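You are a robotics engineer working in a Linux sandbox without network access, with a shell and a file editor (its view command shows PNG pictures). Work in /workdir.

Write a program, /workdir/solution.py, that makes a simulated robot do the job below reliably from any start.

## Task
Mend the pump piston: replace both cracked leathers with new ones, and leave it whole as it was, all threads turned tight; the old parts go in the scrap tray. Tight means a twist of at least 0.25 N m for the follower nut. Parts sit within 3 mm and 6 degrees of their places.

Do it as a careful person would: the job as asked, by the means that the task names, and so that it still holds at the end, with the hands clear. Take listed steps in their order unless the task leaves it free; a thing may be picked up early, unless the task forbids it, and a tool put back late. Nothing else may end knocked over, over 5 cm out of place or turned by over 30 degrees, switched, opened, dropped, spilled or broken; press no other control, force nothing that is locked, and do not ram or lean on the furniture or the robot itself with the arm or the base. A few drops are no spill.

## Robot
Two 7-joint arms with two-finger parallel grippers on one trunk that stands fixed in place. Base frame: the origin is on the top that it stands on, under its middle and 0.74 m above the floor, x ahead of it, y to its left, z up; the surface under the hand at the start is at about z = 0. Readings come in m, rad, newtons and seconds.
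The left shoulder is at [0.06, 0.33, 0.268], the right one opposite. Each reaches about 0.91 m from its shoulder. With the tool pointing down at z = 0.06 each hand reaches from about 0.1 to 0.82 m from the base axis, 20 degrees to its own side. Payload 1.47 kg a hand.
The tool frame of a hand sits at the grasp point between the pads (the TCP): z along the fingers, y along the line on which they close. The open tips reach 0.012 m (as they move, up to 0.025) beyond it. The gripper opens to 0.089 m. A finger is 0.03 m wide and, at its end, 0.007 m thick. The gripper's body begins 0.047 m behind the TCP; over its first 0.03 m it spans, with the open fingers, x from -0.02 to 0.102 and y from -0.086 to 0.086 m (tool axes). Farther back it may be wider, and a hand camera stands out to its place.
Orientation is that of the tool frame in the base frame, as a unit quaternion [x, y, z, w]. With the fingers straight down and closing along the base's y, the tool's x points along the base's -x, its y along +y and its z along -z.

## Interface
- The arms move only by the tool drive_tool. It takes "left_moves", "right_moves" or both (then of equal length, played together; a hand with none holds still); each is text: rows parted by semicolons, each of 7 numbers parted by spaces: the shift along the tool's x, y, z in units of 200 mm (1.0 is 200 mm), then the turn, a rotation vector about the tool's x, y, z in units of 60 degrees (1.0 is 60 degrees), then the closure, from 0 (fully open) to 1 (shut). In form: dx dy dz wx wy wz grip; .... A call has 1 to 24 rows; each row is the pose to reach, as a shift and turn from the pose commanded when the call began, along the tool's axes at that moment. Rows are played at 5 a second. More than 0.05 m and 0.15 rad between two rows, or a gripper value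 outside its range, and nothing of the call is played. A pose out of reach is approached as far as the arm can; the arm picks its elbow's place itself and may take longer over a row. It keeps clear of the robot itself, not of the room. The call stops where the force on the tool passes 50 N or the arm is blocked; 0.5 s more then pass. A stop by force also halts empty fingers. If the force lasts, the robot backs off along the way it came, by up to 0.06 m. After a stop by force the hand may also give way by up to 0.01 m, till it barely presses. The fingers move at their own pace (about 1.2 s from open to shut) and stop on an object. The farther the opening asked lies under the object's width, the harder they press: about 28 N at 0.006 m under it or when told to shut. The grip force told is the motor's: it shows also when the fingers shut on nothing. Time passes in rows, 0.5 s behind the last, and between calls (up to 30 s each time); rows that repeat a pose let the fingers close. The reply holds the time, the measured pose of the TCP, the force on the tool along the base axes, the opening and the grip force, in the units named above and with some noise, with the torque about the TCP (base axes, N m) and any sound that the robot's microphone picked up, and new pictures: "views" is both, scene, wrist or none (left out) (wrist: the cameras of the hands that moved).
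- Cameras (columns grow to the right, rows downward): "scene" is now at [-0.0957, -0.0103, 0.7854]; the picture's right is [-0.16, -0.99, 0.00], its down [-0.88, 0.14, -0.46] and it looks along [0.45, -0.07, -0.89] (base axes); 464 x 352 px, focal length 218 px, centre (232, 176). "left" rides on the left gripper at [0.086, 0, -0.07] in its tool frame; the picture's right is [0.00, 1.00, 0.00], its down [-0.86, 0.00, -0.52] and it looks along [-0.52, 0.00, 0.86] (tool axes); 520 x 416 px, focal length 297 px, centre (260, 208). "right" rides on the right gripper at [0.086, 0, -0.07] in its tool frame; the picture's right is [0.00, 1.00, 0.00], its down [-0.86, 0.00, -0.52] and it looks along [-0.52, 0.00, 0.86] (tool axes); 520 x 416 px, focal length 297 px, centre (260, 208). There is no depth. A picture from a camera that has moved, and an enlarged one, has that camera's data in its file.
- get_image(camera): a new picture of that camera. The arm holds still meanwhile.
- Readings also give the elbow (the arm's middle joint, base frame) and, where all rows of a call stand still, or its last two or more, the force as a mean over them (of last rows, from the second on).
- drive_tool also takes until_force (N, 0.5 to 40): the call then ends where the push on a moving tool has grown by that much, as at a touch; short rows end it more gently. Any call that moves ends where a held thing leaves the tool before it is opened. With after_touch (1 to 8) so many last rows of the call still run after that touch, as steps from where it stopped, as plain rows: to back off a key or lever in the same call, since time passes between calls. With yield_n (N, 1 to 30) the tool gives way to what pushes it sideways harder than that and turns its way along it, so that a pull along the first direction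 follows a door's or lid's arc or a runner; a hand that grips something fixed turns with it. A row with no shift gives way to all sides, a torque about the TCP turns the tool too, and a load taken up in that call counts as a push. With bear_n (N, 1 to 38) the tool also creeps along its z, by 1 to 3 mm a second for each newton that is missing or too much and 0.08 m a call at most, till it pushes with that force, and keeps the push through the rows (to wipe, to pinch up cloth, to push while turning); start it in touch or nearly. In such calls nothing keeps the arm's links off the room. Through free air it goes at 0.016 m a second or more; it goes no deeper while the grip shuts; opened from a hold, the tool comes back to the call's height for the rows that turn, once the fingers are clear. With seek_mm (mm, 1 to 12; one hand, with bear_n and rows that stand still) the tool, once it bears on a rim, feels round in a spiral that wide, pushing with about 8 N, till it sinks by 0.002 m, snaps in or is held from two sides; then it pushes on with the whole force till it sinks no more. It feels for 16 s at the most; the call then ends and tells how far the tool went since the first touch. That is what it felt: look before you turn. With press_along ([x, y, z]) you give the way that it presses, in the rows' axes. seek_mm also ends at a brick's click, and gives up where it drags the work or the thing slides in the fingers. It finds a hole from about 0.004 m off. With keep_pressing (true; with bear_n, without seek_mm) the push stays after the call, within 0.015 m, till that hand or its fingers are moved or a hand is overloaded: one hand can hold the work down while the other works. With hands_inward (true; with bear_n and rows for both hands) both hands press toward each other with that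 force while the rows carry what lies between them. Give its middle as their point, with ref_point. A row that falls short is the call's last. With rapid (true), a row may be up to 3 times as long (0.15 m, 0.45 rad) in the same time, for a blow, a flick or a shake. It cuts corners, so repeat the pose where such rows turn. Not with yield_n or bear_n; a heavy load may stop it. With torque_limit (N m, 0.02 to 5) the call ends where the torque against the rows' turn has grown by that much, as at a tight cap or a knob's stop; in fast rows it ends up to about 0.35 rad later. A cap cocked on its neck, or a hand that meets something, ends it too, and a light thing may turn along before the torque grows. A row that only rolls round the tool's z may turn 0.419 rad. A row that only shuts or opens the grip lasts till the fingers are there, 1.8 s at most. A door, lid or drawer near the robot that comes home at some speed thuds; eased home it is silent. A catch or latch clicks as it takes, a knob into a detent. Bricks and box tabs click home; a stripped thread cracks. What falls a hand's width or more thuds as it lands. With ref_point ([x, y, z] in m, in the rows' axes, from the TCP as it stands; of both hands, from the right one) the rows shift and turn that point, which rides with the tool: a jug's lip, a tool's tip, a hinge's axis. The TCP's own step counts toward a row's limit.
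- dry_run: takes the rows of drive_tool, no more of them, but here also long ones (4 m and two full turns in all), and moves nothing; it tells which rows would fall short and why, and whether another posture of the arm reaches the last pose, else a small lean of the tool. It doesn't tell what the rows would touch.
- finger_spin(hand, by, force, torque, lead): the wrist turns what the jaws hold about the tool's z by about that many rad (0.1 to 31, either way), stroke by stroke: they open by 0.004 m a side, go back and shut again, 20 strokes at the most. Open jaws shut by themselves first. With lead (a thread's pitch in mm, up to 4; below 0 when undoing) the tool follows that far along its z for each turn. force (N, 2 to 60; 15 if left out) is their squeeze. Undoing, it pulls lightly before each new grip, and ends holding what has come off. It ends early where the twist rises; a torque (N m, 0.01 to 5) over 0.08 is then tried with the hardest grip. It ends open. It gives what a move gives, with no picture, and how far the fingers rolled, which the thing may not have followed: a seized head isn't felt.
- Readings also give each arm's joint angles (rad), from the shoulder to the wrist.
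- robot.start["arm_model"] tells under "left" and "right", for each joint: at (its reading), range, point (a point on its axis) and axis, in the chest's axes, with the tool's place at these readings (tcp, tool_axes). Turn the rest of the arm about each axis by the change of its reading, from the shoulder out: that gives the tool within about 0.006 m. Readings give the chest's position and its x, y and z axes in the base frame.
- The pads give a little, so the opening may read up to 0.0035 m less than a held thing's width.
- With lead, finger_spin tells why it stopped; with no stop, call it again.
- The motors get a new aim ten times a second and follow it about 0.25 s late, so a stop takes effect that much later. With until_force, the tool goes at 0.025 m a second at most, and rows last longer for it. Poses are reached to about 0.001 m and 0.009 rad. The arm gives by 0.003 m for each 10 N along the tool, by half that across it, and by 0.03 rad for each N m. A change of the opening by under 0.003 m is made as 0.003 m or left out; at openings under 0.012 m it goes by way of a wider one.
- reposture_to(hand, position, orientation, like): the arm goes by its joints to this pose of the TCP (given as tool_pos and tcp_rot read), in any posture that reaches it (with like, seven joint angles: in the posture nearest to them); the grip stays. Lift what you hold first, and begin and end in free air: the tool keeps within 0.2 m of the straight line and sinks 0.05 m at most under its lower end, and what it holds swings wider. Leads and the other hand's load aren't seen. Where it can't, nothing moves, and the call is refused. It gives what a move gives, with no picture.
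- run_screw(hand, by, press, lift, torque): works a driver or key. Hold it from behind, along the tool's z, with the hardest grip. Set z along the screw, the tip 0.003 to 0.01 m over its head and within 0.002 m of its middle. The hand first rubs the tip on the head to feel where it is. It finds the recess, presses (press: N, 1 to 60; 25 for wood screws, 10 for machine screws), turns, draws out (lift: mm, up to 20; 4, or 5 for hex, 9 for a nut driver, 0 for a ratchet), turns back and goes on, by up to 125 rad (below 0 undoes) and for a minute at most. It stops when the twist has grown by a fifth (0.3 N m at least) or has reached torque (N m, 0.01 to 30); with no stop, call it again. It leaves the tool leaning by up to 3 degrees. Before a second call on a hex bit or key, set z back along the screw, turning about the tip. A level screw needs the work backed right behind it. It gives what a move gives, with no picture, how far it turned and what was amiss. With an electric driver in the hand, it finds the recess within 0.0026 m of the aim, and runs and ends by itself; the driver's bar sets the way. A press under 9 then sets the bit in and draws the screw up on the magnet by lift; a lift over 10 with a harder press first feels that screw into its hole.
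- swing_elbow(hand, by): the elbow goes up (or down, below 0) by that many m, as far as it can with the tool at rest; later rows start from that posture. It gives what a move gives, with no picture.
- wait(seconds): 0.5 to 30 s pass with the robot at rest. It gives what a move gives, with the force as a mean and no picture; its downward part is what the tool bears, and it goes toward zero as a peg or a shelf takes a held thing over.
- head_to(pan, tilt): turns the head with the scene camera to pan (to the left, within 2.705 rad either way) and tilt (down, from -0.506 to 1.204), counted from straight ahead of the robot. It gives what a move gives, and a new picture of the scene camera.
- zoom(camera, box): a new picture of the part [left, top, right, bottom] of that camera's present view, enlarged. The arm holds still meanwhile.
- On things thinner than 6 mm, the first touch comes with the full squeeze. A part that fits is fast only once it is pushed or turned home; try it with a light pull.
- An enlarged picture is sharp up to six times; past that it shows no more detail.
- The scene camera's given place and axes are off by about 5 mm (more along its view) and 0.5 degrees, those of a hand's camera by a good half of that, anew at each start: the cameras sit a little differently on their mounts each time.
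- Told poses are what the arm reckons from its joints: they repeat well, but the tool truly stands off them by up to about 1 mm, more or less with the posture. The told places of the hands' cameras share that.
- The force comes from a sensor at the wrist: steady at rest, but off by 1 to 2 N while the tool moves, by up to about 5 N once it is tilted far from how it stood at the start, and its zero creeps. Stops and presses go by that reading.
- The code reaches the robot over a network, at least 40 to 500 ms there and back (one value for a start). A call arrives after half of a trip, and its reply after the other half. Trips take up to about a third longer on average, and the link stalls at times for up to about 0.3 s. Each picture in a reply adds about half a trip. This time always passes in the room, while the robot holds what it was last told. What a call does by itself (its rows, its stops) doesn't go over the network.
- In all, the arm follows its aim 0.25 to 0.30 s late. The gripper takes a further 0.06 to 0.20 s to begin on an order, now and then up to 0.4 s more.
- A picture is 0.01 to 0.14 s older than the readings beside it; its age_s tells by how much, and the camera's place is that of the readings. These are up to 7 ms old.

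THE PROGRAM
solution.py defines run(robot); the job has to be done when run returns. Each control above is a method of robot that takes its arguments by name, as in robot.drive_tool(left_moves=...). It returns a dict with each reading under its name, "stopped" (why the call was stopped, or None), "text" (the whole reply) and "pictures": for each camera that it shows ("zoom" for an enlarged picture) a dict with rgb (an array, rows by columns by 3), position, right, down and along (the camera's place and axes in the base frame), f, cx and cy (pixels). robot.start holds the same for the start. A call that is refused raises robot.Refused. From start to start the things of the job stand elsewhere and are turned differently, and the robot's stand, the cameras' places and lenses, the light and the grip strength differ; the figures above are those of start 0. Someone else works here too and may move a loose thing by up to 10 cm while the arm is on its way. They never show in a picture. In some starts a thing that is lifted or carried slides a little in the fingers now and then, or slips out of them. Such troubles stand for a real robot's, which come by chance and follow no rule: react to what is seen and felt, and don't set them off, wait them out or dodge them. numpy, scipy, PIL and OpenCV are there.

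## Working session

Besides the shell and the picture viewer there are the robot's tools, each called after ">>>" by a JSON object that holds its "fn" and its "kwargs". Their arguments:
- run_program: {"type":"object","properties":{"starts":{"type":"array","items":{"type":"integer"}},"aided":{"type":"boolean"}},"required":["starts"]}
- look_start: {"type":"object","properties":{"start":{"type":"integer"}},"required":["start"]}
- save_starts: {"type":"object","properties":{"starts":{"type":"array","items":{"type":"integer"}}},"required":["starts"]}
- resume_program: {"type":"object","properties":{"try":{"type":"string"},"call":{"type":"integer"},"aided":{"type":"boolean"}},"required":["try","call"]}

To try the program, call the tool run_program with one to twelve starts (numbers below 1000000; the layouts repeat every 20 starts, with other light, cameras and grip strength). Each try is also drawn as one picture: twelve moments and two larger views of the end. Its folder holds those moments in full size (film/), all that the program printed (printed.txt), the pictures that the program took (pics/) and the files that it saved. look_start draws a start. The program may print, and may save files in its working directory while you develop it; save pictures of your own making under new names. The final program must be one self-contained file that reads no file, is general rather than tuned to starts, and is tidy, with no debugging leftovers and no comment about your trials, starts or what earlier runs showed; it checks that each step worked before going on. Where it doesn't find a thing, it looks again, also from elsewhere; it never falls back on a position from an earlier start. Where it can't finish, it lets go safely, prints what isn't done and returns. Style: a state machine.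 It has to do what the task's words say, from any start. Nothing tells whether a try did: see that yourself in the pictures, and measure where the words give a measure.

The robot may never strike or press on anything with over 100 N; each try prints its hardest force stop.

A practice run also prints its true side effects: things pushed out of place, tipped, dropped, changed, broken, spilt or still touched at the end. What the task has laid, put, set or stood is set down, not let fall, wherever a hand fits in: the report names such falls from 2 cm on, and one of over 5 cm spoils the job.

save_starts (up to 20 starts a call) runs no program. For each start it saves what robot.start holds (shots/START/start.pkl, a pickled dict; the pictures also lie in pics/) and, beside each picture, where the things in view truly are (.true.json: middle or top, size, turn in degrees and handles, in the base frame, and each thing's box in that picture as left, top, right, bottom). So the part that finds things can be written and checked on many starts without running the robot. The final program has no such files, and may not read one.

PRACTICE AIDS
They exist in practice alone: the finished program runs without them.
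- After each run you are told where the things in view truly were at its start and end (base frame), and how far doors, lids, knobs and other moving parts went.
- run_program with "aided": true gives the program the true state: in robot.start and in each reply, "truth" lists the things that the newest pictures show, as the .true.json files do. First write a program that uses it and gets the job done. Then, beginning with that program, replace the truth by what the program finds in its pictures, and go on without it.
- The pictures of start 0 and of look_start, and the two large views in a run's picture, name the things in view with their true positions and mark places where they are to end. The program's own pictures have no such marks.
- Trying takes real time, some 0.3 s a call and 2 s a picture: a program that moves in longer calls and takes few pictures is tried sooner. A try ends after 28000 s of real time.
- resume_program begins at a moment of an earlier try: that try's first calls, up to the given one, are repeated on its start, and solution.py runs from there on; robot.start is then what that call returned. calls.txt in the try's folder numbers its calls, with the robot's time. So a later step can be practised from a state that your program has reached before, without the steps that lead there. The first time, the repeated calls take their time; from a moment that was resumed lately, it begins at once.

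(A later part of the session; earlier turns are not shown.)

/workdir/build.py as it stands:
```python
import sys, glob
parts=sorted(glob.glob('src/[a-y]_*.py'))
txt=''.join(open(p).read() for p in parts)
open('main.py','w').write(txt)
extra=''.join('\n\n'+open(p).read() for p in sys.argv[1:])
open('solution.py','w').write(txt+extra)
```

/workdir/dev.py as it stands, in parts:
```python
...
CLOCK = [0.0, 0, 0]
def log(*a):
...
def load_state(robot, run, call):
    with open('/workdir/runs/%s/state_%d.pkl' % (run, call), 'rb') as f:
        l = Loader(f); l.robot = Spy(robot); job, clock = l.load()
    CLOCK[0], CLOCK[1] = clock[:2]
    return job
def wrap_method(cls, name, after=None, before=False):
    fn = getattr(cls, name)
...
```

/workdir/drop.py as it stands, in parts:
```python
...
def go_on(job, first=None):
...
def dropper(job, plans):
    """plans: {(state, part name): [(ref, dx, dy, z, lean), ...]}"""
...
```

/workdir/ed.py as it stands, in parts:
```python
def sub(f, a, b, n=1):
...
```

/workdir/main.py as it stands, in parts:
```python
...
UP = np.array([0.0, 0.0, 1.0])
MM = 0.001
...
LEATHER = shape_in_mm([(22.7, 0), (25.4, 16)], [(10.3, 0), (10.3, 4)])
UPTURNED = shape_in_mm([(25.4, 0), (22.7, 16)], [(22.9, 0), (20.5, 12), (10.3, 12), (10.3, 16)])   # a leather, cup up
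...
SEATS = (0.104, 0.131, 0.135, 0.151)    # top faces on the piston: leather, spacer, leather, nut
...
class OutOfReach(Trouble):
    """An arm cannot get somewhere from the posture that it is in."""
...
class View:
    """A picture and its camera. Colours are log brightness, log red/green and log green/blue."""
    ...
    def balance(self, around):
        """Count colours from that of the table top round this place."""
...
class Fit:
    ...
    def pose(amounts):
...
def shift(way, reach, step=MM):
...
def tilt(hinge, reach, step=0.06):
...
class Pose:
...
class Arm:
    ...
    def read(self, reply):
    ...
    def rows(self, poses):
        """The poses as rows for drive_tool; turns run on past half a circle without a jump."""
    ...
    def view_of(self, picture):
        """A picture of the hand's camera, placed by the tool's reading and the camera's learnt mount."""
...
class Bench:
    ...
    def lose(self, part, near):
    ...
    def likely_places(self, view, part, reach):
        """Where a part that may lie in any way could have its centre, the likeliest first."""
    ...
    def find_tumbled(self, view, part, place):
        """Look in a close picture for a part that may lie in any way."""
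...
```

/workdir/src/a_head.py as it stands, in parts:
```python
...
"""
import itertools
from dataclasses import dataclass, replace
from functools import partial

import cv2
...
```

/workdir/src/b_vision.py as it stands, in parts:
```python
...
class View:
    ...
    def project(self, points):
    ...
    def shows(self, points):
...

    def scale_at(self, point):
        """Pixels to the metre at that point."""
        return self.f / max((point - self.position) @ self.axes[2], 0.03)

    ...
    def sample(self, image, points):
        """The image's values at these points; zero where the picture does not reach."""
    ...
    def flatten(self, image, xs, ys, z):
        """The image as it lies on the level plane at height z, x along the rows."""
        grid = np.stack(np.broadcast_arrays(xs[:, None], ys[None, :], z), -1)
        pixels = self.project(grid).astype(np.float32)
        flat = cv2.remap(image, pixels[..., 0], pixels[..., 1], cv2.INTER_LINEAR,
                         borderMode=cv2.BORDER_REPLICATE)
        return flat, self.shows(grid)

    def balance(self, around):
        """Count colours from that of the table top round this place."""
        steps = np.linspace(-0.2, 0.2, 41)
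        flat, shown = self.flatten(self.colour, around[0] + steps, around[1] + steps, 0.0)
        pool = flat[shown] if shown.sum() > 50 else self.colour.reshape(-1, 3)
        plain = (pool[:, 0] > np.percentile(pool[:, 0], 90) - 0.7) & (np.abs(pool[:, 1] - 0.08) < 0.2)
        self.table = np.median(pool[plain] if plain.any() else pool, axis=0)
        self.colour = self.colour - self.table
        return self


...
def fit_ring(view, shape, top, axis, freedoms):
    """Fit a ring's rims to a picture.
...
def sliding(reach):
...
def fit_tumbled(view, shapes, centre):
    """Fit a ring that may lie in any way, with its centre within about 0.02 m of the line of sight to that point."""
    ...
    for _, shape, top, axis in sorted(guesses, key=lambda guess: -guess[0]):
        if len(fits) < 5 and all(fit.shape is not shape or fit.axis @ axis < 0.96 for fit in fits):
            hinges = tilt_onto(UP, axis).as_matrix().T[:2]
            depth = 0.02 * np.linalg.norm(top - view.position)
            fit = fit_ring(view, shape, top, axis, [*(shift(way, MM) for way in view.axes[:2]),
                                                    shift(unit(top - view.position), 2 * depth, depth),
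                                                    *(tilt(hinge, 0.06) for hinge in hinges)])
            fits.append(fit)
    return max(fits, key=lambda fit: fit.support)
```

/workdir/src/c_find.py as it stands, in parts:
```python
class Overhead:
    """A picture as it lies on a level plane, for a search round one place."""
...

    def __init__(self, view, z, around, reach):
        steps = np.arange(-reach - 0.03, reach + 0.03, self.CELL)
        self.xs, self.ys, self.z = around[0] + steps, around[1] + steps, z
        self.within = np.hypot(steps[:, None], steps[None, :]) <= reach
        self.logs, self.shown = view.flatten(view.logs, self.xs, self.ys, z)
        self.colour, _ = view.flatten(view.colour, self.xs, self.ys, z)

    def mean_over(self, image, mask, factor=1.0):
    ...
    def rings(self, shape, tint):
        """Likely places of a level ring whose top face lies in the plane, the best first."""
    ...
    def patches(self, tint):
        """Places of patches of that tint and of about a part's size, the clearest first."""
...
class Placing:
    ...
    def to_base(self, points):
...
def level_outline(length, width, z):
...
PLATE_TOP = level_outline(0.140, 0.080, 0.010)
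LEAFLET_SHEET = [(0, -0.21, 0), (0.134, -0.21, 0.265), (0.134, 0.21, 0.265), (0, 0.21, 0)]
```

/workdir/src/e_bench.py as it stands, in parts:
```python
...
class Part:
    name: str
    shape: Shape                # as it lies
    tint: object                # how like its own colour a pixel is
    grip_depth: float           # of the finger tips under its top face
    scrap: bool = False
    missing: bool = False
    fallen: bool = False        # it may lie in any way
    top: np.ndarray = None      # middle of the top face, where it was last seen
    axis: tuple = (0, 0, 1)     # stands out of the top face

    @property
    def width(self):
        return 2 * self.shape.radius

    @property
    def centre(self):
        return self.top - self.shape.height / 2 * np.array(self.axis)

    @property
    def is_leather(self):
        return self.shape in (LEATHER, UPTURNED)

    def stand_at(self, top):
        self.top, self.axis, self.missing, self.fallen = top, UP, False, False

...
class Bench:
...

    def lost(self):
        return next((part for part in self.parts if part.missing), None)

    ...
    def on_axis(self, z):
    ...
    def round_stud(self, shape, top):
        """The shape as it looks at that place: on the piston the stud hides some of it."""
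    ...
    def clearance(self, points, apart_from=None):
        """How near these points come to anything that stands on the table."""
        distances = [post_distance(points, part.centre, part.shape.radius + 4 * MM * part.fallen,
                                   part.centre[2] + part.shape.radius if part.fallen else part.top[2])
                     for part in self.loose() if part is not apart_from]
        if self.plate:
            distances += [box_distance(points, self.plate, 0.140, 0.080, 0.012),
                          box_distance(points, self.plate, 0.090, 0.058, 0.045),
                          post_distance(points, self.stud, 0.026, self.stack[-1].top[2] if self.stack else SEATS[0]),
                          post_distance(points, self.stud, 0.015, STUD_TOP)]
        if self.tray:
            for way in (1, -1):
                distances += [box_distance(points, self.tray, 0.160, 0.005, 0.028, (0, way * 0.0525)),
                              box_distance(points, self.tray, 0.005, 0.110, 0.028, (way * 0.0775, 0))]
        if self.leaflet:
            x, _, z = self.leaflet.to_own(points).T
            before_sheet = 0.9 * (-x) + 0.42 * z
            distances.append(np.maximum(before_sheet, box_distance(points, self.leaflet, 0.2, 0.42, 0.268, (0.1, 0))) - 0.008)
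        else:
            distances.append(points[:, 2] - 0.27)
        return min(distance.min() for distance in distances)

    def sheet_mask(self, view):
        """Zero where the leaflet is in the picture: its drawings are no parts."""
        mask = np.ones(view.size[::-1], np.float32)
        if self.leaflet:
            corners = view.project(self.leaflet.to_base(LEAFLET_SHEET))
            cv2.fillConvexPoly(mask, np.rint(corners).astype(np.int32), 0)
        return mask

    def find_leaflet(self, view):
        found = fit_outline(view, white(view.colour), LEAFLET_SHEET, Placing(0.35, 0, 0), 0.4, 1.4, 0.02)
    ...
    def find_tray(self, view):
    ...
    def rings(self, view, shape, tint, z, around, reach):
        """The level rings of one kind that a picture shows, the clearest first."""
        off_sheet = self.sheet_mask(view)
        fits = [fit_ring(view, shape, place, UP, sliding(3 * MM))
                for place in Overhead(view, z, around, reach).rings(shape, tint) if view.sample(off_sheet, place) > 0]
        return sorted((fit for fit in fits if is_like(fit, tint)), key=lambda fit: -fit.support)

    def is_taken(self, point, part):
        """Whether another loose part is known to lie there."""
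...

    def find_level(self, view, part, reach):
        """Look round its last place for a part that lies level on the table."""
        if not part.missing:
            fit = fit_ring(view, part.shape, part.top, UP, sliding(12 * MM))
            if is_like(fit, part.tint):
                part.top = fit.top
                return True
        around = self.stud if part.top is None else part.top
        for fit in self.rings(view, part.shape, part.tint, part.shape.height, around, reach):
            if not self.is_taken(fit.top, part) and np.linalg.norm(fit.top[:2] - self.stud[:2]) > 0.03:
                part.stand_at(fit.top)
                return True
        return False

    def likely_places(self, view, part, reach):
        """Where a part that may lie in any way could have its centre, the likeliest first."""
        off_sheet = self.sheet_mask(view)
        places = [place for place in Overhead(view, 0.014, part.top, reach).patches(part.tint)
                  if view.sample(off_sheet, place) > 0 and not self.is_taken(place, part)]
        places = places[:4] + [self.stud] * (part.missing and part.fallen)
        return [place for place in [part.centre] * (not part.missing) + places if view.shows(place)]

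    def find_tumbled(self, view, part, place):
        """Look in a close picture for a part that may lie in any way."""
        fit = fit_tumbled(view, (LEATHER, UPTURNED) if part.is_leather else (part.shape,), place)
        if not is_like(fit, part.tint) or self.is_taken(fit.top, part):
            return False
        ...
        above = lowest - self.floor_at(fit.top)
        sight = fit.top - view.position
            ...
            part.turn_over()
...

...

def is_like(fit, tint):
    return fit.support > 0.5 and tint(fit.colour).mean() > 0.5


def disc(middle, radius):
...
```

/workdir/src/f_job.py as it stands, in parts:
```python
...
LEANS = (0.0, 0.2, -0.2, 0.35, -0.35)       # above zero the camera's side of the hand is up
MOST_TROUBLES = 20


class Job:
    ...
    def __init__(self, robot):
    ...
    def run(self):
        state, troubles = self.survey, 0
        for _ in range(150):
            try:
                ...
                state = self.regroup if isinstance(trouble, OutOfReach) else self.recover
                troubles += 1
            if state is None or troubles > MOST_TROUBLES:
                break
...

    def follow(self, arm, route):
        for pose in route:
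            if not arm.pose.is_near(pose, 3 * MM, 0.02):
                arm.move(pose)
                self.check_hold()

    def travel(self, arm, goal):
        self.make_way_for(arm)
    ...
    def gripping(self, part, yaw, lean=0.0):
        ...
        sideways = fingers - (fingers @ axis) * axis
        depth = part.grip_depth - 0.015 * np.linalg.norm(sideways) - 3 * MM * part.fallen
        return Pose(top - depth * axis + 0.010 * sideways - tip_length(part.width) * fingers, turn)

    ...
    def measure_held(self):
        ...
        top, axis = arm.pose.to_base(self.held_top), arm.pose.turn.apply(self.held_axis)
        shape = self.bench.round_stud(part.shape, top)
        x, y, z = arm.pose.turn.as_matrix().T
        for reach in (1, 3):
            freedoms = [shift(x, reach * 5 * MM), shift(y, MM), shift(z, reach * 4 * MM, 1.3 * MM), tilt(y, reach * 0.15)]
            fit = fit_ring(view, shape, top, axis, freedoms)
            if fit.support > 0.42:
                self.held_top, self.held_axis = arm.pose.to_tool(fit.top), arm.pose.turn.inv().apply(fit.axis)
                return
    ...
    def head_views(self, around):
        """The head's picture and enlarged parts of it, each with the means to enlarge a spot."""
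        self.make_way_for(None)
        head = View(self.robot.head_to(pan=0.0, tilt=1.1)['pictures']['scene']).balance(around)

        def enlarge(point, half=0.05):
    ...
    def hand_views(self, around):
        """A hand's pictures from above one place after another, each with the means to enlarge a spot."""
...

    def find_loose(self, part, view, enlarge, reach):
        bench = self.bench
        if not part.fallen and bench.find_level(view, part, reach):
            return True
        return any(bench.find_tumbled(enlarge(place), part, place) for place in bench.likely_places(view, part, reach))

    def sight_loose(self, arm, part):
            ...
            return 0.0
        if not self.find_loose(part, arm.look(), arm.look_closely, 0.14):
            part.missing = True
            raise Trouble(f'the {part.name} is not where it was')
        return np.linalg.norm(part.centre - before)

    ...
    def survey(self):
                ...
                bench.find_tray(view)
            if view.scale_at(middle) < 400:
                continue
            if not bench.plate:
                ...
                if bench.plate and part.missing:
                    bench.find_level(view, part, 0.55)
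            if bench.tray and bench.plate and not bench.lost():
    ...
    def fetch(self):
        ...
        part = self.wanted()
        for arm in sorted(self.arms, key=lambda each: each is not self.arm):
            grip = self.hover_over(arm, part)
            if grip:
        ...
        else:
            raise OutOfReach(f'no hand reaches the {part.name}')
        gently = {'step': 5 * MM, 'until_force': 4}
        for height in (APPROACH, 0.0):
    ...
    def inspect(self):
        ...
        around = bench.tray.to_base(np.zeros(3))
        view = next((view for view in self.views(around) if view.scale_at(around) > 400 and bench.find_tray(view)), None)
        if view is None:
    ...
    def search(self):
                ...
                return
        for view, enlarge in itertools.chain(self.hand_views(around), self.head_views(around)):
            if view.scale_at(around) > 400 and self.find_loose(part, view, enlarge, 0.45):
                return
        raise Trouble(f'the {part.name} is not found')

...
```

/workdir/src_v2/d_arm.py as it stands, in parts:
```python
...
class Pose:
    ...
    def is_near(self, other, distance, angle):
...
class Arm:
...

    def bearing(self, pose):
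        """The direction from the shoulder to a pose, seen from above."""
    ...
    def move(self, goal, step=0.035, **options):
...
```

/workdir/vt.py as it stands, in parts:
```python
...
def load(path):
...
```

View /workdir/pics/m.png

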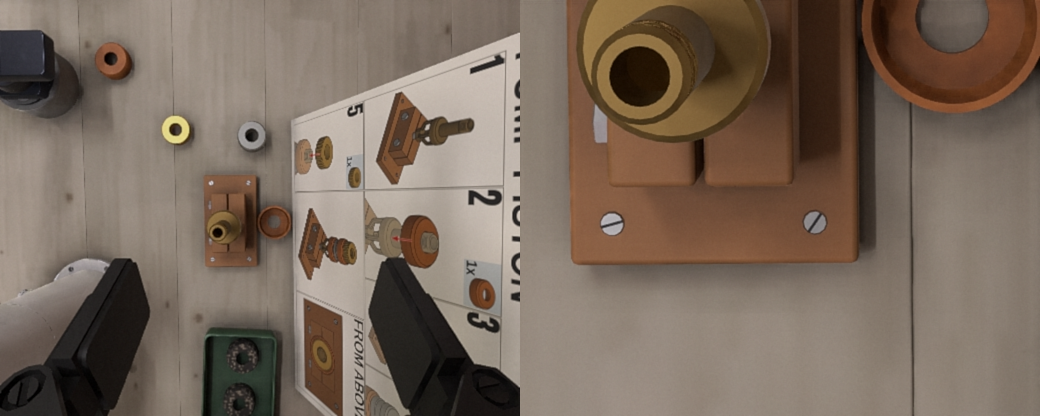

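```bash
cd /workdir && python3 - <<'E'
from ed import sub
sub('c_find.py','''    def __init__(self, view, z, around, reach):
        steps = np.arange(-reach - 0.03, reach + 0.03, self.CELL)
        self.xs, self.ys, self.z = around[0] + steps, around[1] + steps, z
        self.within = np.hypot(steps[:, None], steps[None, :]) <= reach
        self.logs, self.shown = view.flatten(view.logs, self.xs, self.ys, z)
        self.colour, _ = view.flatten(view.colour, self.xs, self.ys, z)
''','''    def __init__(self, view, z, around, reach, mask):
        steps = np.arange(-reach - 0.03, reach + 0.03, self.CELL)
        self.xs, self.ys, self.z = around[0] + steps, around[1] + steps, z
        self.within = np.hypot(steps[:, None], steps[None, :]) <= reach
        self.logs, self.colour, self.shown = (view.flatten(image, self.xs, self.ys, z)[0]
                                              for image in (view.logs, view.colour, mask))
''')
sub('c_find.py','''view.flatten(image, self.xs, self.ys, z)[0]
''','''view.flatten(image, self.xs, self.ys, z)
''')
sub('b_vision.py','''        """The image as it lies on the level plane at height z, x along the rows."""
        grid = np.stack(np.broadcast_arrays(xs[:, None], ys[None, :], z), -1)
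        pixels = self.project(grid).astype(np.float32)
        flat = cv2.remap(image, pixels[..., 0], pixels[..., 1], cv2.INTER_LINEAR,
                         borderMode=cv2.BORDER_REPLICATE)
        return flat, self.shows(grid)
''','''        """The image as it lies on the level plane at height z, x along the rows."""
        pixels = self.project(np.stack(np.broadcast_arrays(xs[:, None], ys[None, :], z), -1)).astype(np.float32)
        return cv2.remap(image, pixels[..., 0], pixels[..., 1], cv2.INTER_LINEAR, borderMode=cv2.BORDER_REPLICATE)

    def mask_without(self, *bodies):
        """One all over the picture, but zero at its border and on these bodies, each given by its corners."""
        mask = np.pad(np.ones(self.size[::-1] - 2, np.float32), 1)
        for corners in bodies:
            cv2.fillConvexPoly(mask, cv2.convexHull(np.rint(self.project(corners)).astype(np.int32)), 0)
        return mask
''')
sub('b_vision.py','''        flat, shown = self.flatten(self.colour, around[0] + steps, around[1] + steps, 0.0)
        pool = flat[shown] if shown.sum() > 50 else self.colour.reshape(-1, 3)
''','''        flat, shown = (self.flatten(image, around[0] + steps, around[1] + steps, 0.0)
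                       for image in (self.colour, self.mask_without()))
        pool = flat[shown > 0] if shown.sum() > 50 else self.colour.reshape(-1, 3)
''')
sub('b_vision.py','''    return max(fits, key=lambda fit: fit.support)''','''    return max(fits, key=lambda fit: fit.support + 0.15 * abs(fit.axis[2]))''')
sub('e_bench.py','''    def sheet_mask(self, view):
        """Zero where the leaflet is in the picture: its drawings are no parts."""
        mask = np.ones(view.size[::-1], np.float32)
        if self.leaflet:
            corners = view.project(self.leaflet.to_base(LEAFLET_SHEET))
            cv2.fillConvexPoly(mask, np.rint(corners).astype(np.int32), 0)
        return mask
''','''    def sheet_mask(self, view):
        """Zero where the leaflet is in the picture: its drawings are no parts."""
        return view.mask_without(*[self.leaflet.to_base(LEAFLET_SHEET)] if self.leaflet else [])

    def piston_mask(self, view):
        clamp = self.plate.to_base(PLATE_TOP + level_outline(0.140, 0.080, 0.0) + level_outline(0.090, 0.058, 0.045))
        column = np.concatenate([disc(self.on_axis(z), 0.026) for z in (0.045, self.stack_top)] + [disc(self.stud, 0.01)])
        return view.mask_without(clamp, column)
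''')
sub('e_bench.py','''    def lost(self):''','''    @property
    def stack_top(self):
        return self.stack[-1].top[2] if self.stack else SEATS[0]

    def lost(self):''')
sub('e_bench.py','''0.026, self.stack[-1].top[2] if self.stack else SEATS[0]),''','''0.026, self.stack_top),''')
sub('e_bench.py','''        off_sheet = self.sheet_mask(view)
        fits = [fit_ring(view, shape, place, UP, sliding(3 * MM))
                for place in Overhead(view, z, around, reach).rings(shape, tint) if view.sample(off_sheet, place) > 0]
''','''        fits = [fit_ring(view, shape, place, UP, sliding(3 * MM))
                for place in Overhead(view, z, around, reach, self.sheet_mask(view)).rings(shape, tint)]
''')
sub('e_bench.py','''        off_sheet = self.sheet_mask(view)
        places = [place for place in Overhead(view, 0.014, part.top, reach).patches(part.tint)
                  if view.sample(off_sheet, place) > 0 and not self.is_taken(place, part)]
''','''        overhead = Overhead(view, 0.014, part.top, reach, self.sheet_mask(view) * self.piston_mask(view))
        places = [place for place in overhead.patches(part.tint) if not self.is_taken(place, part)]
''')
sub('f_job.py','''        else:
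            raise OutOfReach(f'no hand reaches the {part.name}')''','''        else:
            part.missing = True
            raise OutOfReach(f'no hand reaches the {part.name}')''')
E
python3 build.py && cat vt.py | head -40; cat runs/027_start18/pics/210_right.json | head -c 600
```

```text
import json, numpy as np, cv2
from PIL import Image
def load(path):
    path = path.replace('.png', '').replace('.json', '')
    d = json.load(open(path + '.json'))
    c = {k: (np.array(v, float) if isinstance(v, list) else v) for k, v in d.items()}
    c['rgb'] = np.array(Image.open(path + '.png').convert('RGB'))
    return c
def proj(c, P):
    d = np.asarray(P) - c['position']
    z = d @ c['along']
    return np.stack([c['cx'] + c['f'] * (d @ c['right']) / z, c['cy'] + c['f'] * (d @ c['down']) / z], -1)
def rect(c, P, half, res):
    g = np.arange(-half, half + res / 2, res)
    X, Y = np.meshgrid(g, g, indexing='ij')
    uv = proj(c, np.stack([P[0] + X, P[1] + Y, np.full_like(X, P[2])], -1)).astype(np.float32) - 0.5
    return cv2.remap(c['rgb'], uv[..., 0], uv[..., 1], cv2.INTER_CUBIC)
{"position": [0.3257, -0.1681, 0.4627], "right": [1.0, -0.0058, -0.001], "down": [-0.0057, -0.9991, 0.0428], "along": [-0.0012, -0.0428, -0.9991], "f": 297.4, "cx": 260.0, "cy": 208.0, "age_s": 0.018}
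```

```bash
cd /workdir && cat > off.py <<'E'
"""offline helpers: exec the program + dev in one namespace, load states and pictures"""
import os, sys, glob, numpy as np
os.makedirs('/tmp/off', exist_ok=True)
sys.path.insert(0, '/workdir')
from vt import load
G = {'__name__': 'solution'}
import types
mod = types.ModuleType('solution'); sys.modules['solution'] = mod; G = mod.__dict__
cwd = os.getcwd(); os.chdir('/tmp/off')
exec(compile(open('/workdir/main.py').read() + '\n' + open('/workdir/dev.py').read(), 'solution', 'exec'), G)
os.chdir(cwd)
G['log'] = lambda *a: print(*a)
class R: start = None; Refused = Exception
def state(run, call): return G['load_state'](R(), run, call)
globals().update({k: v for k, v in G.items() if not k.startswith('__')})
E
python3 - <<'E'
from off import *
job=state('026_start18',145); b=job.bench; p=b.held
b.lose(p,np.array([0.3256,-0.2096,0]))
v=View(load('runs/027_start18/pics/210_right')).balance(p.top)
print(b.likely_places(v,p,0.45))
for q in b.likely_places(v,p,0.45)[:2]: b.find_tumbled(v,p,q)
E
```

```text
[array([ 0.3451, -0.2096,  0.014 ]), array([ 0.3646, -0.2081,  0.014 ]), array([ 0.3946, -0.2591,  0.014 ]), array([ 0.2802, -0.2099,  0.147 ])]
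      tumbled s0.87 [ 0.3472 -0.2099  0.0079] [0.06 0.03 1.  ]  col [-0.74  0.36  0.27] 2.4s
   find_tumbled True at [ 0.3451 -0.2096  0.014 ] [ 0.3462 -0.2092  0.0097] axis [0.06 0.03 1.  ] 
      tumbled s0.87 [ 0.3472 -0.2099  0.0078] [0.06 0.04 1.  ]  col [-0.74  0.36  0.27] 2.4s
   find_tumbled True at [ 0.3646 -0.2081  0.014 ] [ 0.3462 -0.2093  0.0098] axis [0.06 0.04 1.  ] 
```

```bash
cd /workdir && cat >> drop.py <<'E'
def experiment(robot, run, call, plans):
    job = load_state(robot, run, call)
    dropper(job, plans)
    fetch, fails = job.fetch, [0]
    def counted():
        try: r = fetch(); fails[0] = 0; return r
        except OutOfReach:
            fails[0] += 1
            if fails[0] >= 2: raise SystemExit
            raise
    counted.__name__ = 'fetch'; job.fetch = counted
    try: go_on(job)
    except SystemExit: log('GAVE UP')
    except Exception: log(traceback.format_exc()); raise
    log('END')
E
cat > x1.py <<'E'
def run(robot):
    experiment(robot, '026_start17', 167, {('thread_on', 'lower new leather'): [('plate', 0, 0.045, 0.21, 0), ('plate', -0.035, 0, 0.21, 0), ('plate', 0.0, 0.013, 0.21, 0), ('plate', 0.004, 0, 0.21, 0)]})
E
python3 build.py dev.py drop.py x1.py
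cat > dl.sh <<'E'
#!/bin/bash
# log of a drop experiment
grep -E "STATE|TROUBLE|DROP|END|GAVE|Error|File|tumbled s|find_tumbled|measure_held|sight_on|plan |stopped|is_in" runs/$1/log.txt | sed -E 's/ via \[\[.*//; s/(STATE [a-z_ ]+)\[.*/\1/; s/ gap 0.*//; s/ col .*//; s/  +/ /g; s/^ *[0-9.]+ //' | uniq | cut -c1-150
E
chmod +x dl.sh
```

```text
(no output)
```

>>> {"fn": "resume_program", "kwargs": {"try": "026_start17", "call": 167}}

```text
start 17: the program ran to its end; ended at 1024 s after 576 calls; force stops 0; side effects: none; picture: runs/028_start17/film.png
truly, at the start (base frame, m): new leather middle [0.072, 0.189, 0.008], turned 151.0 degrees; new leather middle [0.27, 0.202, 0.008], turned 142.0 degrees; follower nut middle [0.18, 0.09, 0.143], turned -90.0 degrees; cracked leather middle [0.18, 0.09, 0.096], turned -90.0 degrees; cracked leather middle [0.18, 0.09, 0.127], turned -90.0 degrees; scrap tray top [0.19, -0.16, 0.004], turned -93.0 degrees; leaflet middle [0.506, -0.041, 0.133], turned -85.0 degrees
truly, at the end (base frame, m): spacer ring middle [0.336, -0.065, 0.014], turned -89.0 degrees; new leather middle [0.072, 0.189, 0.008], turned 151.0 degrees; new leather middle [0.656, 0.744, 0.025], turned 89.0 degrees; follower nut middle [0.307, 0.056, 0.008], turned 45.0 degrees; cracked leather middle [0.188, -0.194, 0.012], turned -67.0 degrees; cracked leather middle [0.192, -0.122, 0.012], turned -88.0 degrees; scrap tray top [0.19, -0.16, 0.004], turned -93.0 degrees
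thread_on: dropped on purpose
thread_on: dropped on purpose
lay_aside: stopped in row 9 (right hand): the held thing left the tool
thread_on: dropped on purpose
search: the lower new leather is not found
fetch: the lower new leather is not where it was
fetch: no hand reaches the lower new leather
```

```bash
cd /workdir && ./dl.sh 028_start17 | grep -v "plan None" | head -120
```

```text
#167 p0 DROP lower new leather plate 0 0.045 0.21 0 [0.2253 0.09 0.21 ]
#172 p0 STATE recover lower new leather 
#173 p0 STATE search lower new leather 
#177 p1 sight_on_piston False [0.2247 0.0914 0.016 ]
#183 p3 tumbled s0.73 [0.3684 0.0954 0.0128] [-0. 0.01 1. ] up
#183 p3 find_tumbled True at [0.3687 0.0989 0.014 ] [0.3673 0.0956 0.0082] axis [-0. 0.01 1. ] UPTURNED
#183 p3 STATE fetch lower new leather 
#184 p3 plan right yaw 0 lean 0.0
#188 p5 tumbled s0.75 [0.3684 0.0976 0.0141] [-0.01 -0. 1. ] up
#188 p5 find_tumbled True at [0.3673 0.0956 0.0082] [0.3678 0.0976 0.0082] axis [-0.01 -0. 1. ] UPTURNED
#192 p7 tumbled s0.75 [0.3677 0.0978 0.0148] [-0.01 0. 1. ] up
#192 p7 find_tumbled True at [0.3678 0.0976 0.0082] [0.3669 0.0977 0.0082] axis [-0.01 0. 1. ] UPTURNED
#200 p8 measure_held [ 0.3007 0.0546 13.8828] tilt 0.9 base [0.367 0.0976 0.0553]
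#200 p8 STATE turn_over lower new leather 
#205 p9 measure_held [ 0.3414 0.0982 13.9071] tilt 0.8 base [ 0.3 -0.0062 0.4201]
#221 p10 measure_held [-2.4657 2.1704 5.1816] tilt 0.0 base [0.2984 0.0718 0.4145]
#221 p10 STATE lay_aside lower new leather 
#222 p10 plan left yaw -90 lean 0.0
#227 p12 measure_held [-2.4596 2.1868 5.1725] tilt -0.1 base [0.2934 0.203 0.0608]
#229 p12 drive_tool stopped in row 4 (left hand): TOUCH
#232 p13 STATE fetch lower new leather 
#239 p13 plan right yaw -90 lean 0.0
#249 p17 measure_held [-0.3298 0.0532 9.4844] tilt 0.1 base [0.2919 0.2047 0.0557]
#249 p17 DROP lower new leather plate -0.035 0 0.21 0 [0.1803 0.125 0.21 ]
#254 p17 STATE recover lower new leather 
#255 p17 STATE search lower new leather 
#262 p18 sight_on_piston False [0.1803 0.1258 0.016 ]
#268 p20 tumbled s0.82 [0.2034 0.4172 0.01 ] [0. 0. 1.] up
#268 p20 find_tumbled True at [0.2058 0.4108 0.014 ] [0.2031 0.4139 0.0081] axis [0. 0. 1.] UPTURNED
#268 p20 STATE fetch lower new leather 
#511 p20 plan right yaw -45 lean 0.5
#515 p22 tumbled s0.78 [0.2036 0.4157 0.0142] [ 0.01 -0. 1. ] up
#515 p22 find_tumbled True at [0.2031 0.4139 0.0081] [0.2033 0.4159 0.0082] axis [ 0.01 -0. 1. ] UPTURNED
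#519 p24 tumbled s0.76 [0.203 0.4164 0.0151] [-0. 0.01 1. ] up
#519 p24 find_tumbled True at [0.2033 0.4159 0.0082] [0.2029 0.4165 0.0082] axis [-0. 0.01 1. ] UPTURNED
#527 p25 measure_held [-2.7786 0.0776 18.5309] tilt 27.9 base [0.2031 0.4169 0.056 ]
#527 p25 STATE lay_aside lower new leather 
#528 p25 plan right yaw -90 lean 0.0
#530 p25 drive_tool heard: thud | stopped in row 9 (right hand): the held thing left the tool
#530 p25 TROUBLE stopped in row 9 (right hand): the held thing left the tool ['lay_aside', 'follow', 'move']
#530 p25 STATE recover lower new leather 
#531 p25 STATE search lower new leather 
#537 p27 tumbled s0.83 [0.2668 0.2287 0.013 ] [-0. 0. 1.] up
#537 p27 find_tumbled True at [0.2683 0.2276 0.014 ] [0.2669 0.2288 0.0081] axis [-0. 0. 1.] UPTURNED
#537 p27 STATE fetch lower new leather 
#538 p27 plan right yaw -90 lean 0.0
#542 p29 tumbled s0.76 [0.2671 0.2294 0.0139] [-0. 0.01 1. ] up
#542 p29 find_tumbled True at [0.2669 0.2288 0.0081] [0.2671 0.2301 0.0082] axis [-0. 0.01 1. ] UPTURNED
#546 p31 tumbled s0.73 [0.2673 0.23 0.0145] [-0. 0.01 1. ] up
#546 p31 find_tumbled True at [0.2671 0.2301 0.0082] [0.2672 0.2309 0.0082] axis [-0. 0.01 1. ] UPTURNED
#550 p32 measure_held [-0.1048 0.0874 13.597 ] tilt 0.3 base [0.2681 0.2308 0.055 ]
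#550 p32 STATE turn_over lower new leather 
#555 p33 measure_held [-0.1922 0.0959 13.8653] tilt 0.5 base [ 0.3003 -0.0058 0.419 ]
#572 p34 measure_held [-2.5045 2.1869 6.274 ] tilt 0.3 base [0.2985 0.0721 0.4115]
#572 p34 STATE lay_aside lower new leather 
#573 p34 plan left yaw -90 lean 0.0
#578 p36 measure_held [-2.4148 2.1989 6.1524] tilt 0.1 base [0.2934 0.2029 0.0612]
#580 p36 drive_tool stopped in row 4 (left hand): TOUCH
#583 p37 STATE fetch lower new leather 
#590 p37 plan right yaw -90 lean 0.0
#601 p41 measure_held [-0.1472 0.0785 9.3695] tilt -0.2 base [0.2921 0.2052 0.0553]
#601 p41 DROP lower new leather plate 0.0 0.013 0.21 0 [0.1933 0.09 0.21 ]
#606 p41 STATE recover lower new leather 
#607 p41 STATE search lower new leather 
#614 p42 sight_on_piston False [0.1934 0.0902 0.016 ]
#620 p44 tumbled s0.77 [0.07 0.1881 0.0104] [ 0.18 -0.02 0.98] 
#620 p44 find_tumbled False at [0.0734 0.2057 0.014 ] 
#621 p45 tumbled s0.57 [0.1545 0.0997 0.1394] [-0.99 0.01 0.11] up
#621 p45 find_tumbled False at [0.1803 0.09 0.147 ] 
#626 p47 tumbled s0.84 [0.0709 0.1868 0.014 ] [ 0.01 -0.02 1. ] 
#626 p47 find_tumbled False at [0.0704 0.2057 0.014 ] 
#627 p48 tumbled s0.53 [0.2112 0.1091 0.1349] [1. 0. 0.1] up
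#627 p48 find_tumbled False at [0.1803 0.09 0.147 ] 
#632 p50 tumbled s0.87 [0.0699 0.1886 0.0119] [0. 0.01 1. ] 
#632 p50 find_tumbled False at [0.0554 0.1862 0.014 ] 
#633 p51 tumbled s0.59 [0.1553 0.0868 0.1308] [-0.91 0. 0.42] up
#633 p51 find_tumbled False at [0.1803 0.09 0.147 ] 
#638 p53 tumbled s0.43 [0.2068 0.0595 0.1678] [0.99 0.07 0.12] up
#638 p53 find_tumbled False at [0.1803 0.09 0.147 ] 
#648 p55 tumbled s0.85 [0.0682 0.1926 0.0158] [ 0. -0. 1.] 
#648 p55 find_tumbled False at [0.0674 0.2132 0.014 ] 
#667 p58 tumbled s0.54 [ 0.0879 0.2239 -0.0155] [ 0.98 0. -0.21] up
#667 p58 find_tumbled False at [0.0719 0.2282 0.014 ] 
#673 p61 tumbled s0.50 [0.1858 0.1014 0.1364] [-0.92 0. -0.4 ] 
#673 p61 find_tumbled False at [0.1803 0.09 0.147 ] 
#675 p63 tumbled s0.54 [0.2087 0.1094 0.0833] [-0.92 0.01 -0.4 ] up
#675 p63 find_tumbled False at [0.1803 0.09 0.147 ] 
#677 p65 tumbled s0.79 [0.0726 0.1738 0.0438] [-0.19 -0.1 0.98] 
#677 p65 find_tumbled False at [0.0599 0.1667 0.014 ] 
#678 p66 tumbled s0.84 [0.0824 0.182 0.0086] [-0. -0.02 1. ] 
#678 p66 find_tumbled False at [0.0794 0.1532 0.014 ] 
#679 p67 tumbled s0.52 [0.1838 0.1017 0.141 ] [-0.92 0.01 -0.4 ] up
#679 p67 find_tumbled False at [0.1803 0.09 0.147 ] 
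#679 p67 TROUBLE the lower new leather is not found ['search']
#679 p67 STATE recover lower new leather
#679 p67 STATE search lower new leather
#685 p68 sight_on_piston False [0.1934 0.0902 0.016 ]
#693 p70 tumbled s0.71 [0.0734 0.1866 0.0262] [0.02 0.01 1. ] 
#693 p70 find_tumbled False at [0.0704 0.2042 0.014 ] 
#694 p71 tumbled s0.53 [0.2008 0.1074 0.1547] [1. 0. 0.03] 
#694 p71 find_tumbled True at [0.1803 0.09 0.147 ] [0.1928 0.1074 0.1545] axis [1. 0. 0.03] 
#694 p71 STATE fetch lower new leather 
#695 p71 plan right yaw -180 lean -0.65
#700 p73 tumbled s0.45 [0.1932 0.1004 0.1305] [-0.06 1. 0. ] 
#700 p73 find_tumbled False at [0.1928 0.1074 0.1545] 
#700 p73 TROUBLE the lower new leather is not where it was ['fetch', 'hover_over', 'sight_loose']
#700 p73 STATE recover lower new leather 
#701 p73 STATE search lower new leather 
#705 p74 sight_on_piston False [0.2008 0.1074 0.1547]
#711 p76 tumbled s0.77 [0.0695 0.1877 0.0101] [ 0.14 -0.1 0.99] 
#711 p76 find_tumbled False at [0.0733 0.2049 0.014 ] 
#712 p77 tumbled s0.58 [0.2023 0.1114 0.1615] [ 1. -0. 0.01] up
#712 p77 find_tumbled True at [0.1803 0.09 0.147 ] [0.1943 0.1114 0.1614] axis [-1. 0. -0.01] 
#712 p77 STATE fetch lower new leather 
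#717 p77 TROUBLE no hand reaches the lower new leather ['fetch']
#717 p77 STATE regroup lower new leather 
#717 p77 STATE recover lower new leather 
#720 p77 STATE search lower new leather 
#729 p78 sight_on_piston False [0.1863 0.1114 0.1613]
#737 p80 tumbled s0.73 [0.0731 0.1868 0.0252] [ 0.01 -0. 1. ] 
```

```bash
cd /workdir && ls runs/028_start17/pics | awk -F_ '$1>=167' | grep png | head -20 | tr '\n' ' '; python3 - <<'E'
from off import *
import glob
fs=sorted(f for f in glob.glob('runs/028_start17/pics/*.png'))
fs=[f for f in fs if int(f.split('/')[-1][:3])>167]
print(len(fs), fs[:3])
job=state('026_start17',167); arm=job.arm
for k,base in ((8,[0.367,0.0976,0.0553]),(17,[0.2919,0.2047,0.0557]),(25,[0.2031,0.4169,0.056]),(32,[0.2681,0.2308,0.055]),(41,[0.2921,0.2052,0.0553])):
    pic=load(fs[k-1]); v=arm.view_of(pic)
    x,y,z=arm.pose.turn.as_matrix().T
    # the tool's place from the camera's
    pos=np.array(pic['position'])-arm.pose.turn.apply(arm.lens.position); top=np.array(base)
    r=[]
    for sh in (LEATHER,UPTURNED):
        f=G['_fit'](v,sh,top,UP,[shift(x,5*MM),shift(y,MM),shift(z,4*MM,1.3*MM),tilt(y,0.15)]); r.append(round(f.support,2))
    print(fs[k-1][-14:],r)
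E
```

```text
191_zoom.png 202_zoom.png 207_right.png 208_zoom.png 213_right.png 214_zoom.png 217_right.png 218_zoom.png 227_zoom.png 232_zoom.png 250_zoom.png 254_left.png 256_zoom.png 261_left.png 272_right.png 274_right.png 276_right.png 279_zoom.png 293_zoom.png 298_right.png 82 ['runs/028_start17/pics/191_zoom.png', 'runs/028_start17/pics/202_zoom.png', 'runs/028_start17/pics/207_right.png']
s/218_zoom.png [0.0, 0.0]
/276_right.png [0.02, 0.01]
s/553_zoom.png [0.0, 0.0]
s/581_zoom.png [0.11, 0.12]
/635_right.png [0.07, 0.06]
```

View /workdir/start0/pics/000_scene.png

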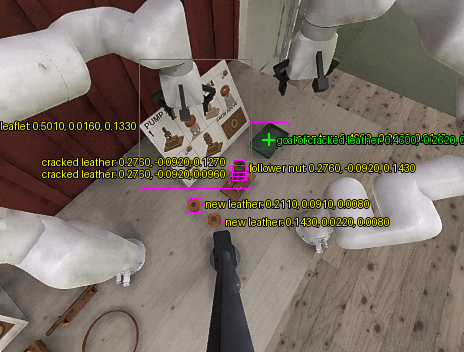

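```bash
cd /workdir && python3 - <<'E'
from off import *
import glob
fs=sorted(f for f in glob.glob('runs/028_start17/pics/*.png'))
fs=[f for f in fs if int(f.split('/')[-1][:3])>202]
job=state('026_start17',167); arm=job.arm
for k,base in ((8,[0.367,0.0976,0.0553]),(17,[0.2919,0.2047,0.0557]),(32,[0.2681,0.2308,0.055]),(41,[0.2921,0.2052,0.0553])):
    pic=load(fs[k-1]); v=arm.view_of(pic)
    R=arm.pose.turn
    arm.pose=Pose(np.array(pic['position'])-R.apply(arm.lens.position),R); v=arm.view_of(pic)
    x,y,z=R.as_matrix().T; top=np.array(base)
    r=[]
    for sh in (LEATHER,UPTURNED):
        f=G['_fit'](v,sh,top,UP,[shift(x,5*MM),shift(y,MM),shift(z,4*MM,1.3*MM),tilt(y,0.15)]); r.append(round(f.support,2))
    print(fs[k-1][-14:],r)
E
```

```text
s/232_zoom.png [0.01, 0.01]
s/293_zoom.png [0.0, 0.0]
s/591_zoom.png [0.09, 0.08]
s/652_zoom.png [0.0, 0.0]
```

```bash
cd /workdir && ls runs/028_start17/pics | grep png | sort -n | tr '\n' ' ' | cut -c1-900; cat runs/028_start17/pics/232_zoom.json; sed -n 165,204p runs/028_start17/calls.txt | cut -c1-60 | grep -n -E "zoom|get_image"
```

```text
191_zoom.png 202_zoom.png 207_right.png 208_zoom.png 213_right.png 214_zoom.png 217_right.png 218_zoom.png 227_zoom.png 232_zoom.png 250_zoom.png 254_left.png 256_zoom.png 261_left.png 272_right.png 274_right.png 276_right.png 279_zoom.png 293_zoom.png 298_right.png 299_zoom.png 548_right.png 549_zoom.png 552_right.png 553_zoom.png 561_zoom.png 571_right.png 572_zoom.png 576_right.png 577_zoom.png 580_right.png 581_zoom.png 585_zoom.png 591_zoom.png 609_zoom.png 613_left.png 615_zoom.png 620_left.png 631_right.png 633_right.png 635_right.png 639_zoom.png 652_zoom.png 658_right.png 659_zoom.png 660_zoom.png 664_right.png 665_zoom.png 666_zoom.png 670_right.png 671_zoom.png 672_zoom.png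 676_right.png 677_zoom.png 687_left.png 688_zoom.png 697_right.png 706_left.png 707_zoom.png 711_scene.png 712_zoom.png 713_zoom.png 714_zoom.png 715_zoom.png 716_zoom.png 717_zoom.png 718_zoom.png 719_zoom
{"position": [0.299, -0.0894, 0.5053], "right": [1.0, -0.0043, -0.0013], "down": [-0.0033, -0.514, -0.8578], "along": [0.003, 0.8578, -0.514], "f": 631.3, "cx": 261.1, "cy": 63.7, "age_s": 0.103}3:167 380.8 s zoom
13:177 394.3 s zoom
18:182 400.9 s get_image
19:183 401.5 s zoom
23:187 410.8 s get_image
24:188 411.2 s zoom
27:191 420.7 s get_image
28:192 421.1 s zoom
36:200 435.4 s zoom
```

```bash
cd /workdir && cat >> off.py <<'E'
def pic(run, k):
    fs = sorted(glob.glob(f'/workdir/runs/{run}/pics/*.png'), key=lambda f: int(f.split('/')[-1].split('_')[0]))
    fs = [f for f in fs if '/000_' not in f]
    resumed = not any('/000_' in f for f in glob.glob(f'/workdir/runs/{run}/pics/*.png'))
    return fs[k - 1 + SKIP.get(run, 0)]
SKIP = {}
def hand_view(arm, path):
    p = load(path); arm.view_of(p); R = arm.pose.turn
    arm.pose = Pose(np.array(p['position']) - R.apply(arm.lens.position), R)
    return arm.view_of(p)
E
python3 - <<'E'
from off import *
SKIP['028_start17']=1
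job=state('026_start17',167); arm=job.arm
for k,base in ((8,[0.367,0.0976,0.0553]),(17,[0.2919,0.2047,0.0557]),(32,[0.2681,0.2308,0.055]),(41,[0.2921,0.2052,0.0553])):
    v=hand_view(arm,pic('028_start17',k))
    x,y,z=arm.pose.turn.as_matrix().T; top=np.array(base)
    print(k,[round(G['_fit'](v,sh,top,UP,[shift(x,5*MM),shift(y,MM),shift(z,4*MM,1.3*MM),tilt(y,0.15)]).support,2) for sh in (LEATHER,UPTURNED)])
E
```

```text
8 [0.28, 0.6]
17 [0.77, 0.22]
32 [0.37, 0.68]
41 [0.81, 0.27]
```

```bash
cd /workdir && python3 - <<'E'
from ed import sub
sub('a_head.py','''import itertools
from dataclasses import dataclass, replace
''','''import itertools
from collections import Counter
from dataclasses import dataclass, field, replace
''')
sub('b_vision.py','''    def scale_at(self, point):''','''    @property
    def aim(self):
        """The point of the table top in the middle of the picture."""
        ray = np.append((self.size / 2 - self.middle) / self.f, 1) @ self.axes
        return self.position - ray * self.position[2] / min(ray[2], -0.2)

    @property
    def shows_parts(self):
        """Whether it is fine enough for that."""
        return self.scale_at(self.aim) > 400

    def scale_at(self, point):''')
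sub('e_bench.py','''    axis: tuple = (0, 0, 1)     # stands out of the top face
''','''    axis: tuple = (0, 0, 1)     # stands out of the top face
    doubted: list = field(default_factory=list)     # places at which it was thought to be, and could not be taken
''')
sub('e_bench.py','''    def stand_at(self, top):''','''    @property
    def shapes(self):
        """The shapes that it can show."""
        return (LEATHER, UPTURNED) if self.is_leather else (self.shape,)

    def doubt(self):
        self.doubted.append(self.centre)
        self.missing = True

    def is_ruled_out(self, place):
        return sum(np.linalg.norm(place - other) < 0.03 for other in self.doubted) > 1

    def stand_at(self, top):''')
sub('e_bench.py','''    def find_level(self, view, part, reach):
        """Look round its last place for a part that lies level on the table."""''','''    def find_level(self, view, part, around, reach):
        """Look for a part that lies level on the table: at its last place, else round the one given."""''')
sub('e_bench.py','''        around = self.stud if part.top is None else part.top
''','')
sub('e_bench.py','''    def likely_places(self, view, part, reach):''','''    def likely_places(self, view, part, around, reach):''')
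sub('e_bench.py','''        overhead = Overhead(view, 0.014, part.top, reach, self.sheet_mask(view) * self.piston_mask(view))
        places = [place for place in overhead.patches(part.tint) if not self.is_taken(place, part)]
        places = places[:4] + [self.stud] * (part.missing and part.fallen)
        return [place for place in [part.centre] * (not part.missing) + places if view.shows(place)]
''','''        overhead = Overhead(view, 0.014, around, reach, self.sheet_mask(view) * self.piston_mask(view))
        patches = [place for place in overhead.patches(part.tint) if not self.is_taken(place, part)][:4]
        places = [*patches, self.stud] if part.missing else [part.centre, *patches]
        return [place for place in places if view.shows(place) and not part.is_ruled_out(place)]
''')
sub('e_bench.py','''        fit = fit_tumbled(view, (LEATHER, UPTURNED) if part.is_leather else (part.shape,), place)
        if not is_like(fit, part.tint) or self.is_taken(fit.top, part):''','''        fit = fit_tumbled(view, part.shapes, place)
        if not is_like(fit, part.tint, 0.6) or self.is_taken(fit.top, part):''')
sub('e_bench.py','''def is_like(fit, tint):
    return fit.support > 0.5 and''','''def is_like(fit, tint, support=0.5):
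    return fit.support > support and''')
sub('f_job.py','''MOST_TROUBLES = 20
''','''MOST_STEPS, MOST_REPEATS = 150, 5           # the job is given up after so many states, or the same trouble so often
''')
sub('f_job.py','''        state, troubles = self.survey, 0
        for _ in range(150):''','''        state, troubles = self.survey, Counter()
        for _ in range(MOST_STEPS):''')
sub('f_job.py','''                troubles += 1
            if state is None or troubles > MOST_TROUBLES:''','''                troubles[str(trouble)] += 1
            if state is None or MOST_REPEATS in troubles.values():''')
sub('f_job.py','''    def follow(self, arm, route):
        for pose in route:
            if not arm.pose.is_near(pose, 3 * MM, 0.02):
                arm.move(pose)
''','''    def follow(self, arm, route):
        """Go along a route; far from the work, where things may stand that are not known, by touch."""
        for pose in route:
            if not arm.pose.is_near(pose, 3 * MM, 0.02):
                far = self.bench.plate and np.linalg.norm(pose.position[:2] - self.bench.stud[:2]) > 0.5
                arm.move(pose, **{'until_force': 15} if far else {})
''')
sub('f_job.py','''- 3 * MM * part.fallen
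''','''- 3 * MM * (axis[2] < 0.99)
''')
sub('f_job.py','''        shape = self.bench.round_stud(part.shape, top)
        x, y, z''','''        shapes = part.shapes if part.fallen else [part.shape]
        x, y, z''')
sub('f_job.py','''            fit = fit_ring(view, shape, top, axis, freedoms)
            if fit.support > 0.42:
''','''            fits = {shape: fit_ring(view, self.bench.round_stud(shape, top), top, axis, freedoms) for shape in shapes}
            shape, fit = max(fits.items(), key=lambda item: item[1].support)
            if fit.support > 0.42:
                part.shape = shape
''')
sub('f_job.py','''        head = View(self.robot.head_to(pan=0.0, tilt=1.1)['pictures']['scene']).balance(around)
''','''        pan = 0.9 * np.sign(around[1]) * (abs(around[1]) > 0.6)
        head = View(self.robot.head_to(pan=float(pan), tilt=1.1)['pictures']['scene']).balance(around)
''')
sub('f_job.py','''    def find_loose(self, part, view, enlarge, reach):
        bench = self.bench
        if not part.fallen and bench.find_level(view, part, reach):
            return True
        return any(bench.find_tumbled(enlarge(place), part, place) for place in bench.likely_places(view, part, reach))
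''','''    def find_loose(self, part, view, enlarge, around, reach):
        bench = self.bench
        if not part.fallen and bench.find_level(view, part, around, reach):
            return True
        return any(bench.find_tumbled(enlarge(place), part, place)
                   for place in bench.likely_places(view, part, around, reach))
''')
sub('f_job.py','''arm.look_closely, 0.14):
            part.missing = True
''','''arm.look_closely, before, 0.14):
            part.doubt()
''')
sub('f_job.py','''            part.missing = True
            raise OutOfReach''','''            part.doubt()
            raise OutOfReach''')
sub('f_job.py','''            if view.scale_at(middle) < 400:
                continue''','''            if not view.shows_parts:
                continue''')
sub('f_job.py','''bench.find_level(view, part, 0.55)''','''bench.find_level(view, part, bench.stud, 0.55)''')
sub('f_job.py','''if view.scale_at(around) > 400 and bench.find_tray(view)), None)''','''if view.shows_parts and bench.find_tray(view)), None)''')
sub('f_job.py','''        for view, enlarge in itertools.chain(self.hand_views(around), self.head_views(around)):
            if view.scale_at(around) > 400 and self.find_loose(part, view, enlarge, 0.45):
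                return
''','''        near = self.hand_views(around)
        wide = (self.head_views(np.array([x, y, 0])) for y in (0, 0.75, -0.75) for x in (0.2, 0.6))
        for view, enlarge in itertools.chain(itertools.islice(near, 2), *wide, near):
            if view.shows_parts and self.find_loose(part, view, enlarge, view.aim, 0.45):
                return
''')
sub('f_job.py','''        for arm in sorted(self.arms, key=lambda each: each is not self.arm):
''','''        for arm in sorted(self.arms, key=lambda each: each.distance_to(part.top) - 0.45 * (each is self.arm)):
''')
sub('d_arm.py','''    def bearing(self, pose):''','''    def distance_to(self, point):
        """From the shoulder, seen from above."""
        return np.linalg.norm((point - self.model['point'][0])[:2])

    def bearing(self, pose):''')
sub('/workdir/dev.py','''    CLOCK[0], CLOCK[1] = clock[:2]
''','''    CLOCK[0], CLOCK[1] = clock[:2]
    for p in job.bench.parts: p.__dict__.setdefault('doubted', [])
''')
E
cat > x1.py <<'E'
def run(robot):
    experiment(robot, '026_start17', 167, {('thread_on', 'lower new leather'): [('plate', 0.0, 0.013, 0.21, 0), ('plate', 0.0, 0.15, 0.04, 1.1), ('plate', 0.004, 0, 0.21, 0)],
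      ('thread_on', 'spacer'): [('plate', 0, 0.045, 0.21, 0), ('plate', 0.0, 0.013, 0.21, 0), ('plate', 0.003, 0, 0.21, 0)]})
E
python3 build.py dev.py drop.py x1.py
```

```text
(no output)
```

>>> {"fn": "resume_program", "kwargs": {"try": "026_start17", "call": 167}}

```text
start 17: the program ran to its end; ended at 1024 s after 437 calls; force stops 0; side effects: none; picture: runs/029_start17/film.png
truly, at the start (base frame, m): new leather middle [0.072, 0.189, 0.008], turned 151.0 degrees; new leather middle [0.27, 0.202, 0.008], turned 142.0 degrees; follower nut middle [0.18, 0.09, 0.143], turned -90.0 degrees; cracked leather middle [0.18, 0.09, 0.096], turned -90.0 degrees; cracked leather middle [0.18, 0.09, 0.127], turned -90.0 degrees; scrap tray top [0.19, -0.16, 0.004], turned -93.0 degrees; leaflet middle [0.506, -0.041, 0.133], turned -85.0 degrees
truly, at the end (base frame, m): spacer ring middle [0.245, 0.069, 0.022], turned -110.0 degrees; new leather middle [0.072, 0.189, 0.008], turned 151.0 degrees; new leather middle [0.18, 0.09, 0.096], turned -20.0 degrees; follower nut middle [0.307, 0.056, 0.008], turned 45.0 degrees; cracked leather middle [0.188, -0.194, 0.012], turned -67.0 degrees; cracked leather middle [0.192, -0.122, 0.012], turned -88.0 degrees; scrap tray top [0.19, -0.16, 0.004], turned -93.0 degrees
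thread_on: dropped on purpose
thread_on: dropped on purpose
lay_aside: the lower new leather is not seen in the fingers
lay_aside: the lower new leather has left the fingers
thread_on: dropped on purpose
thread_on: dropped on purpose
fetch: no hand reaches the spacer
```

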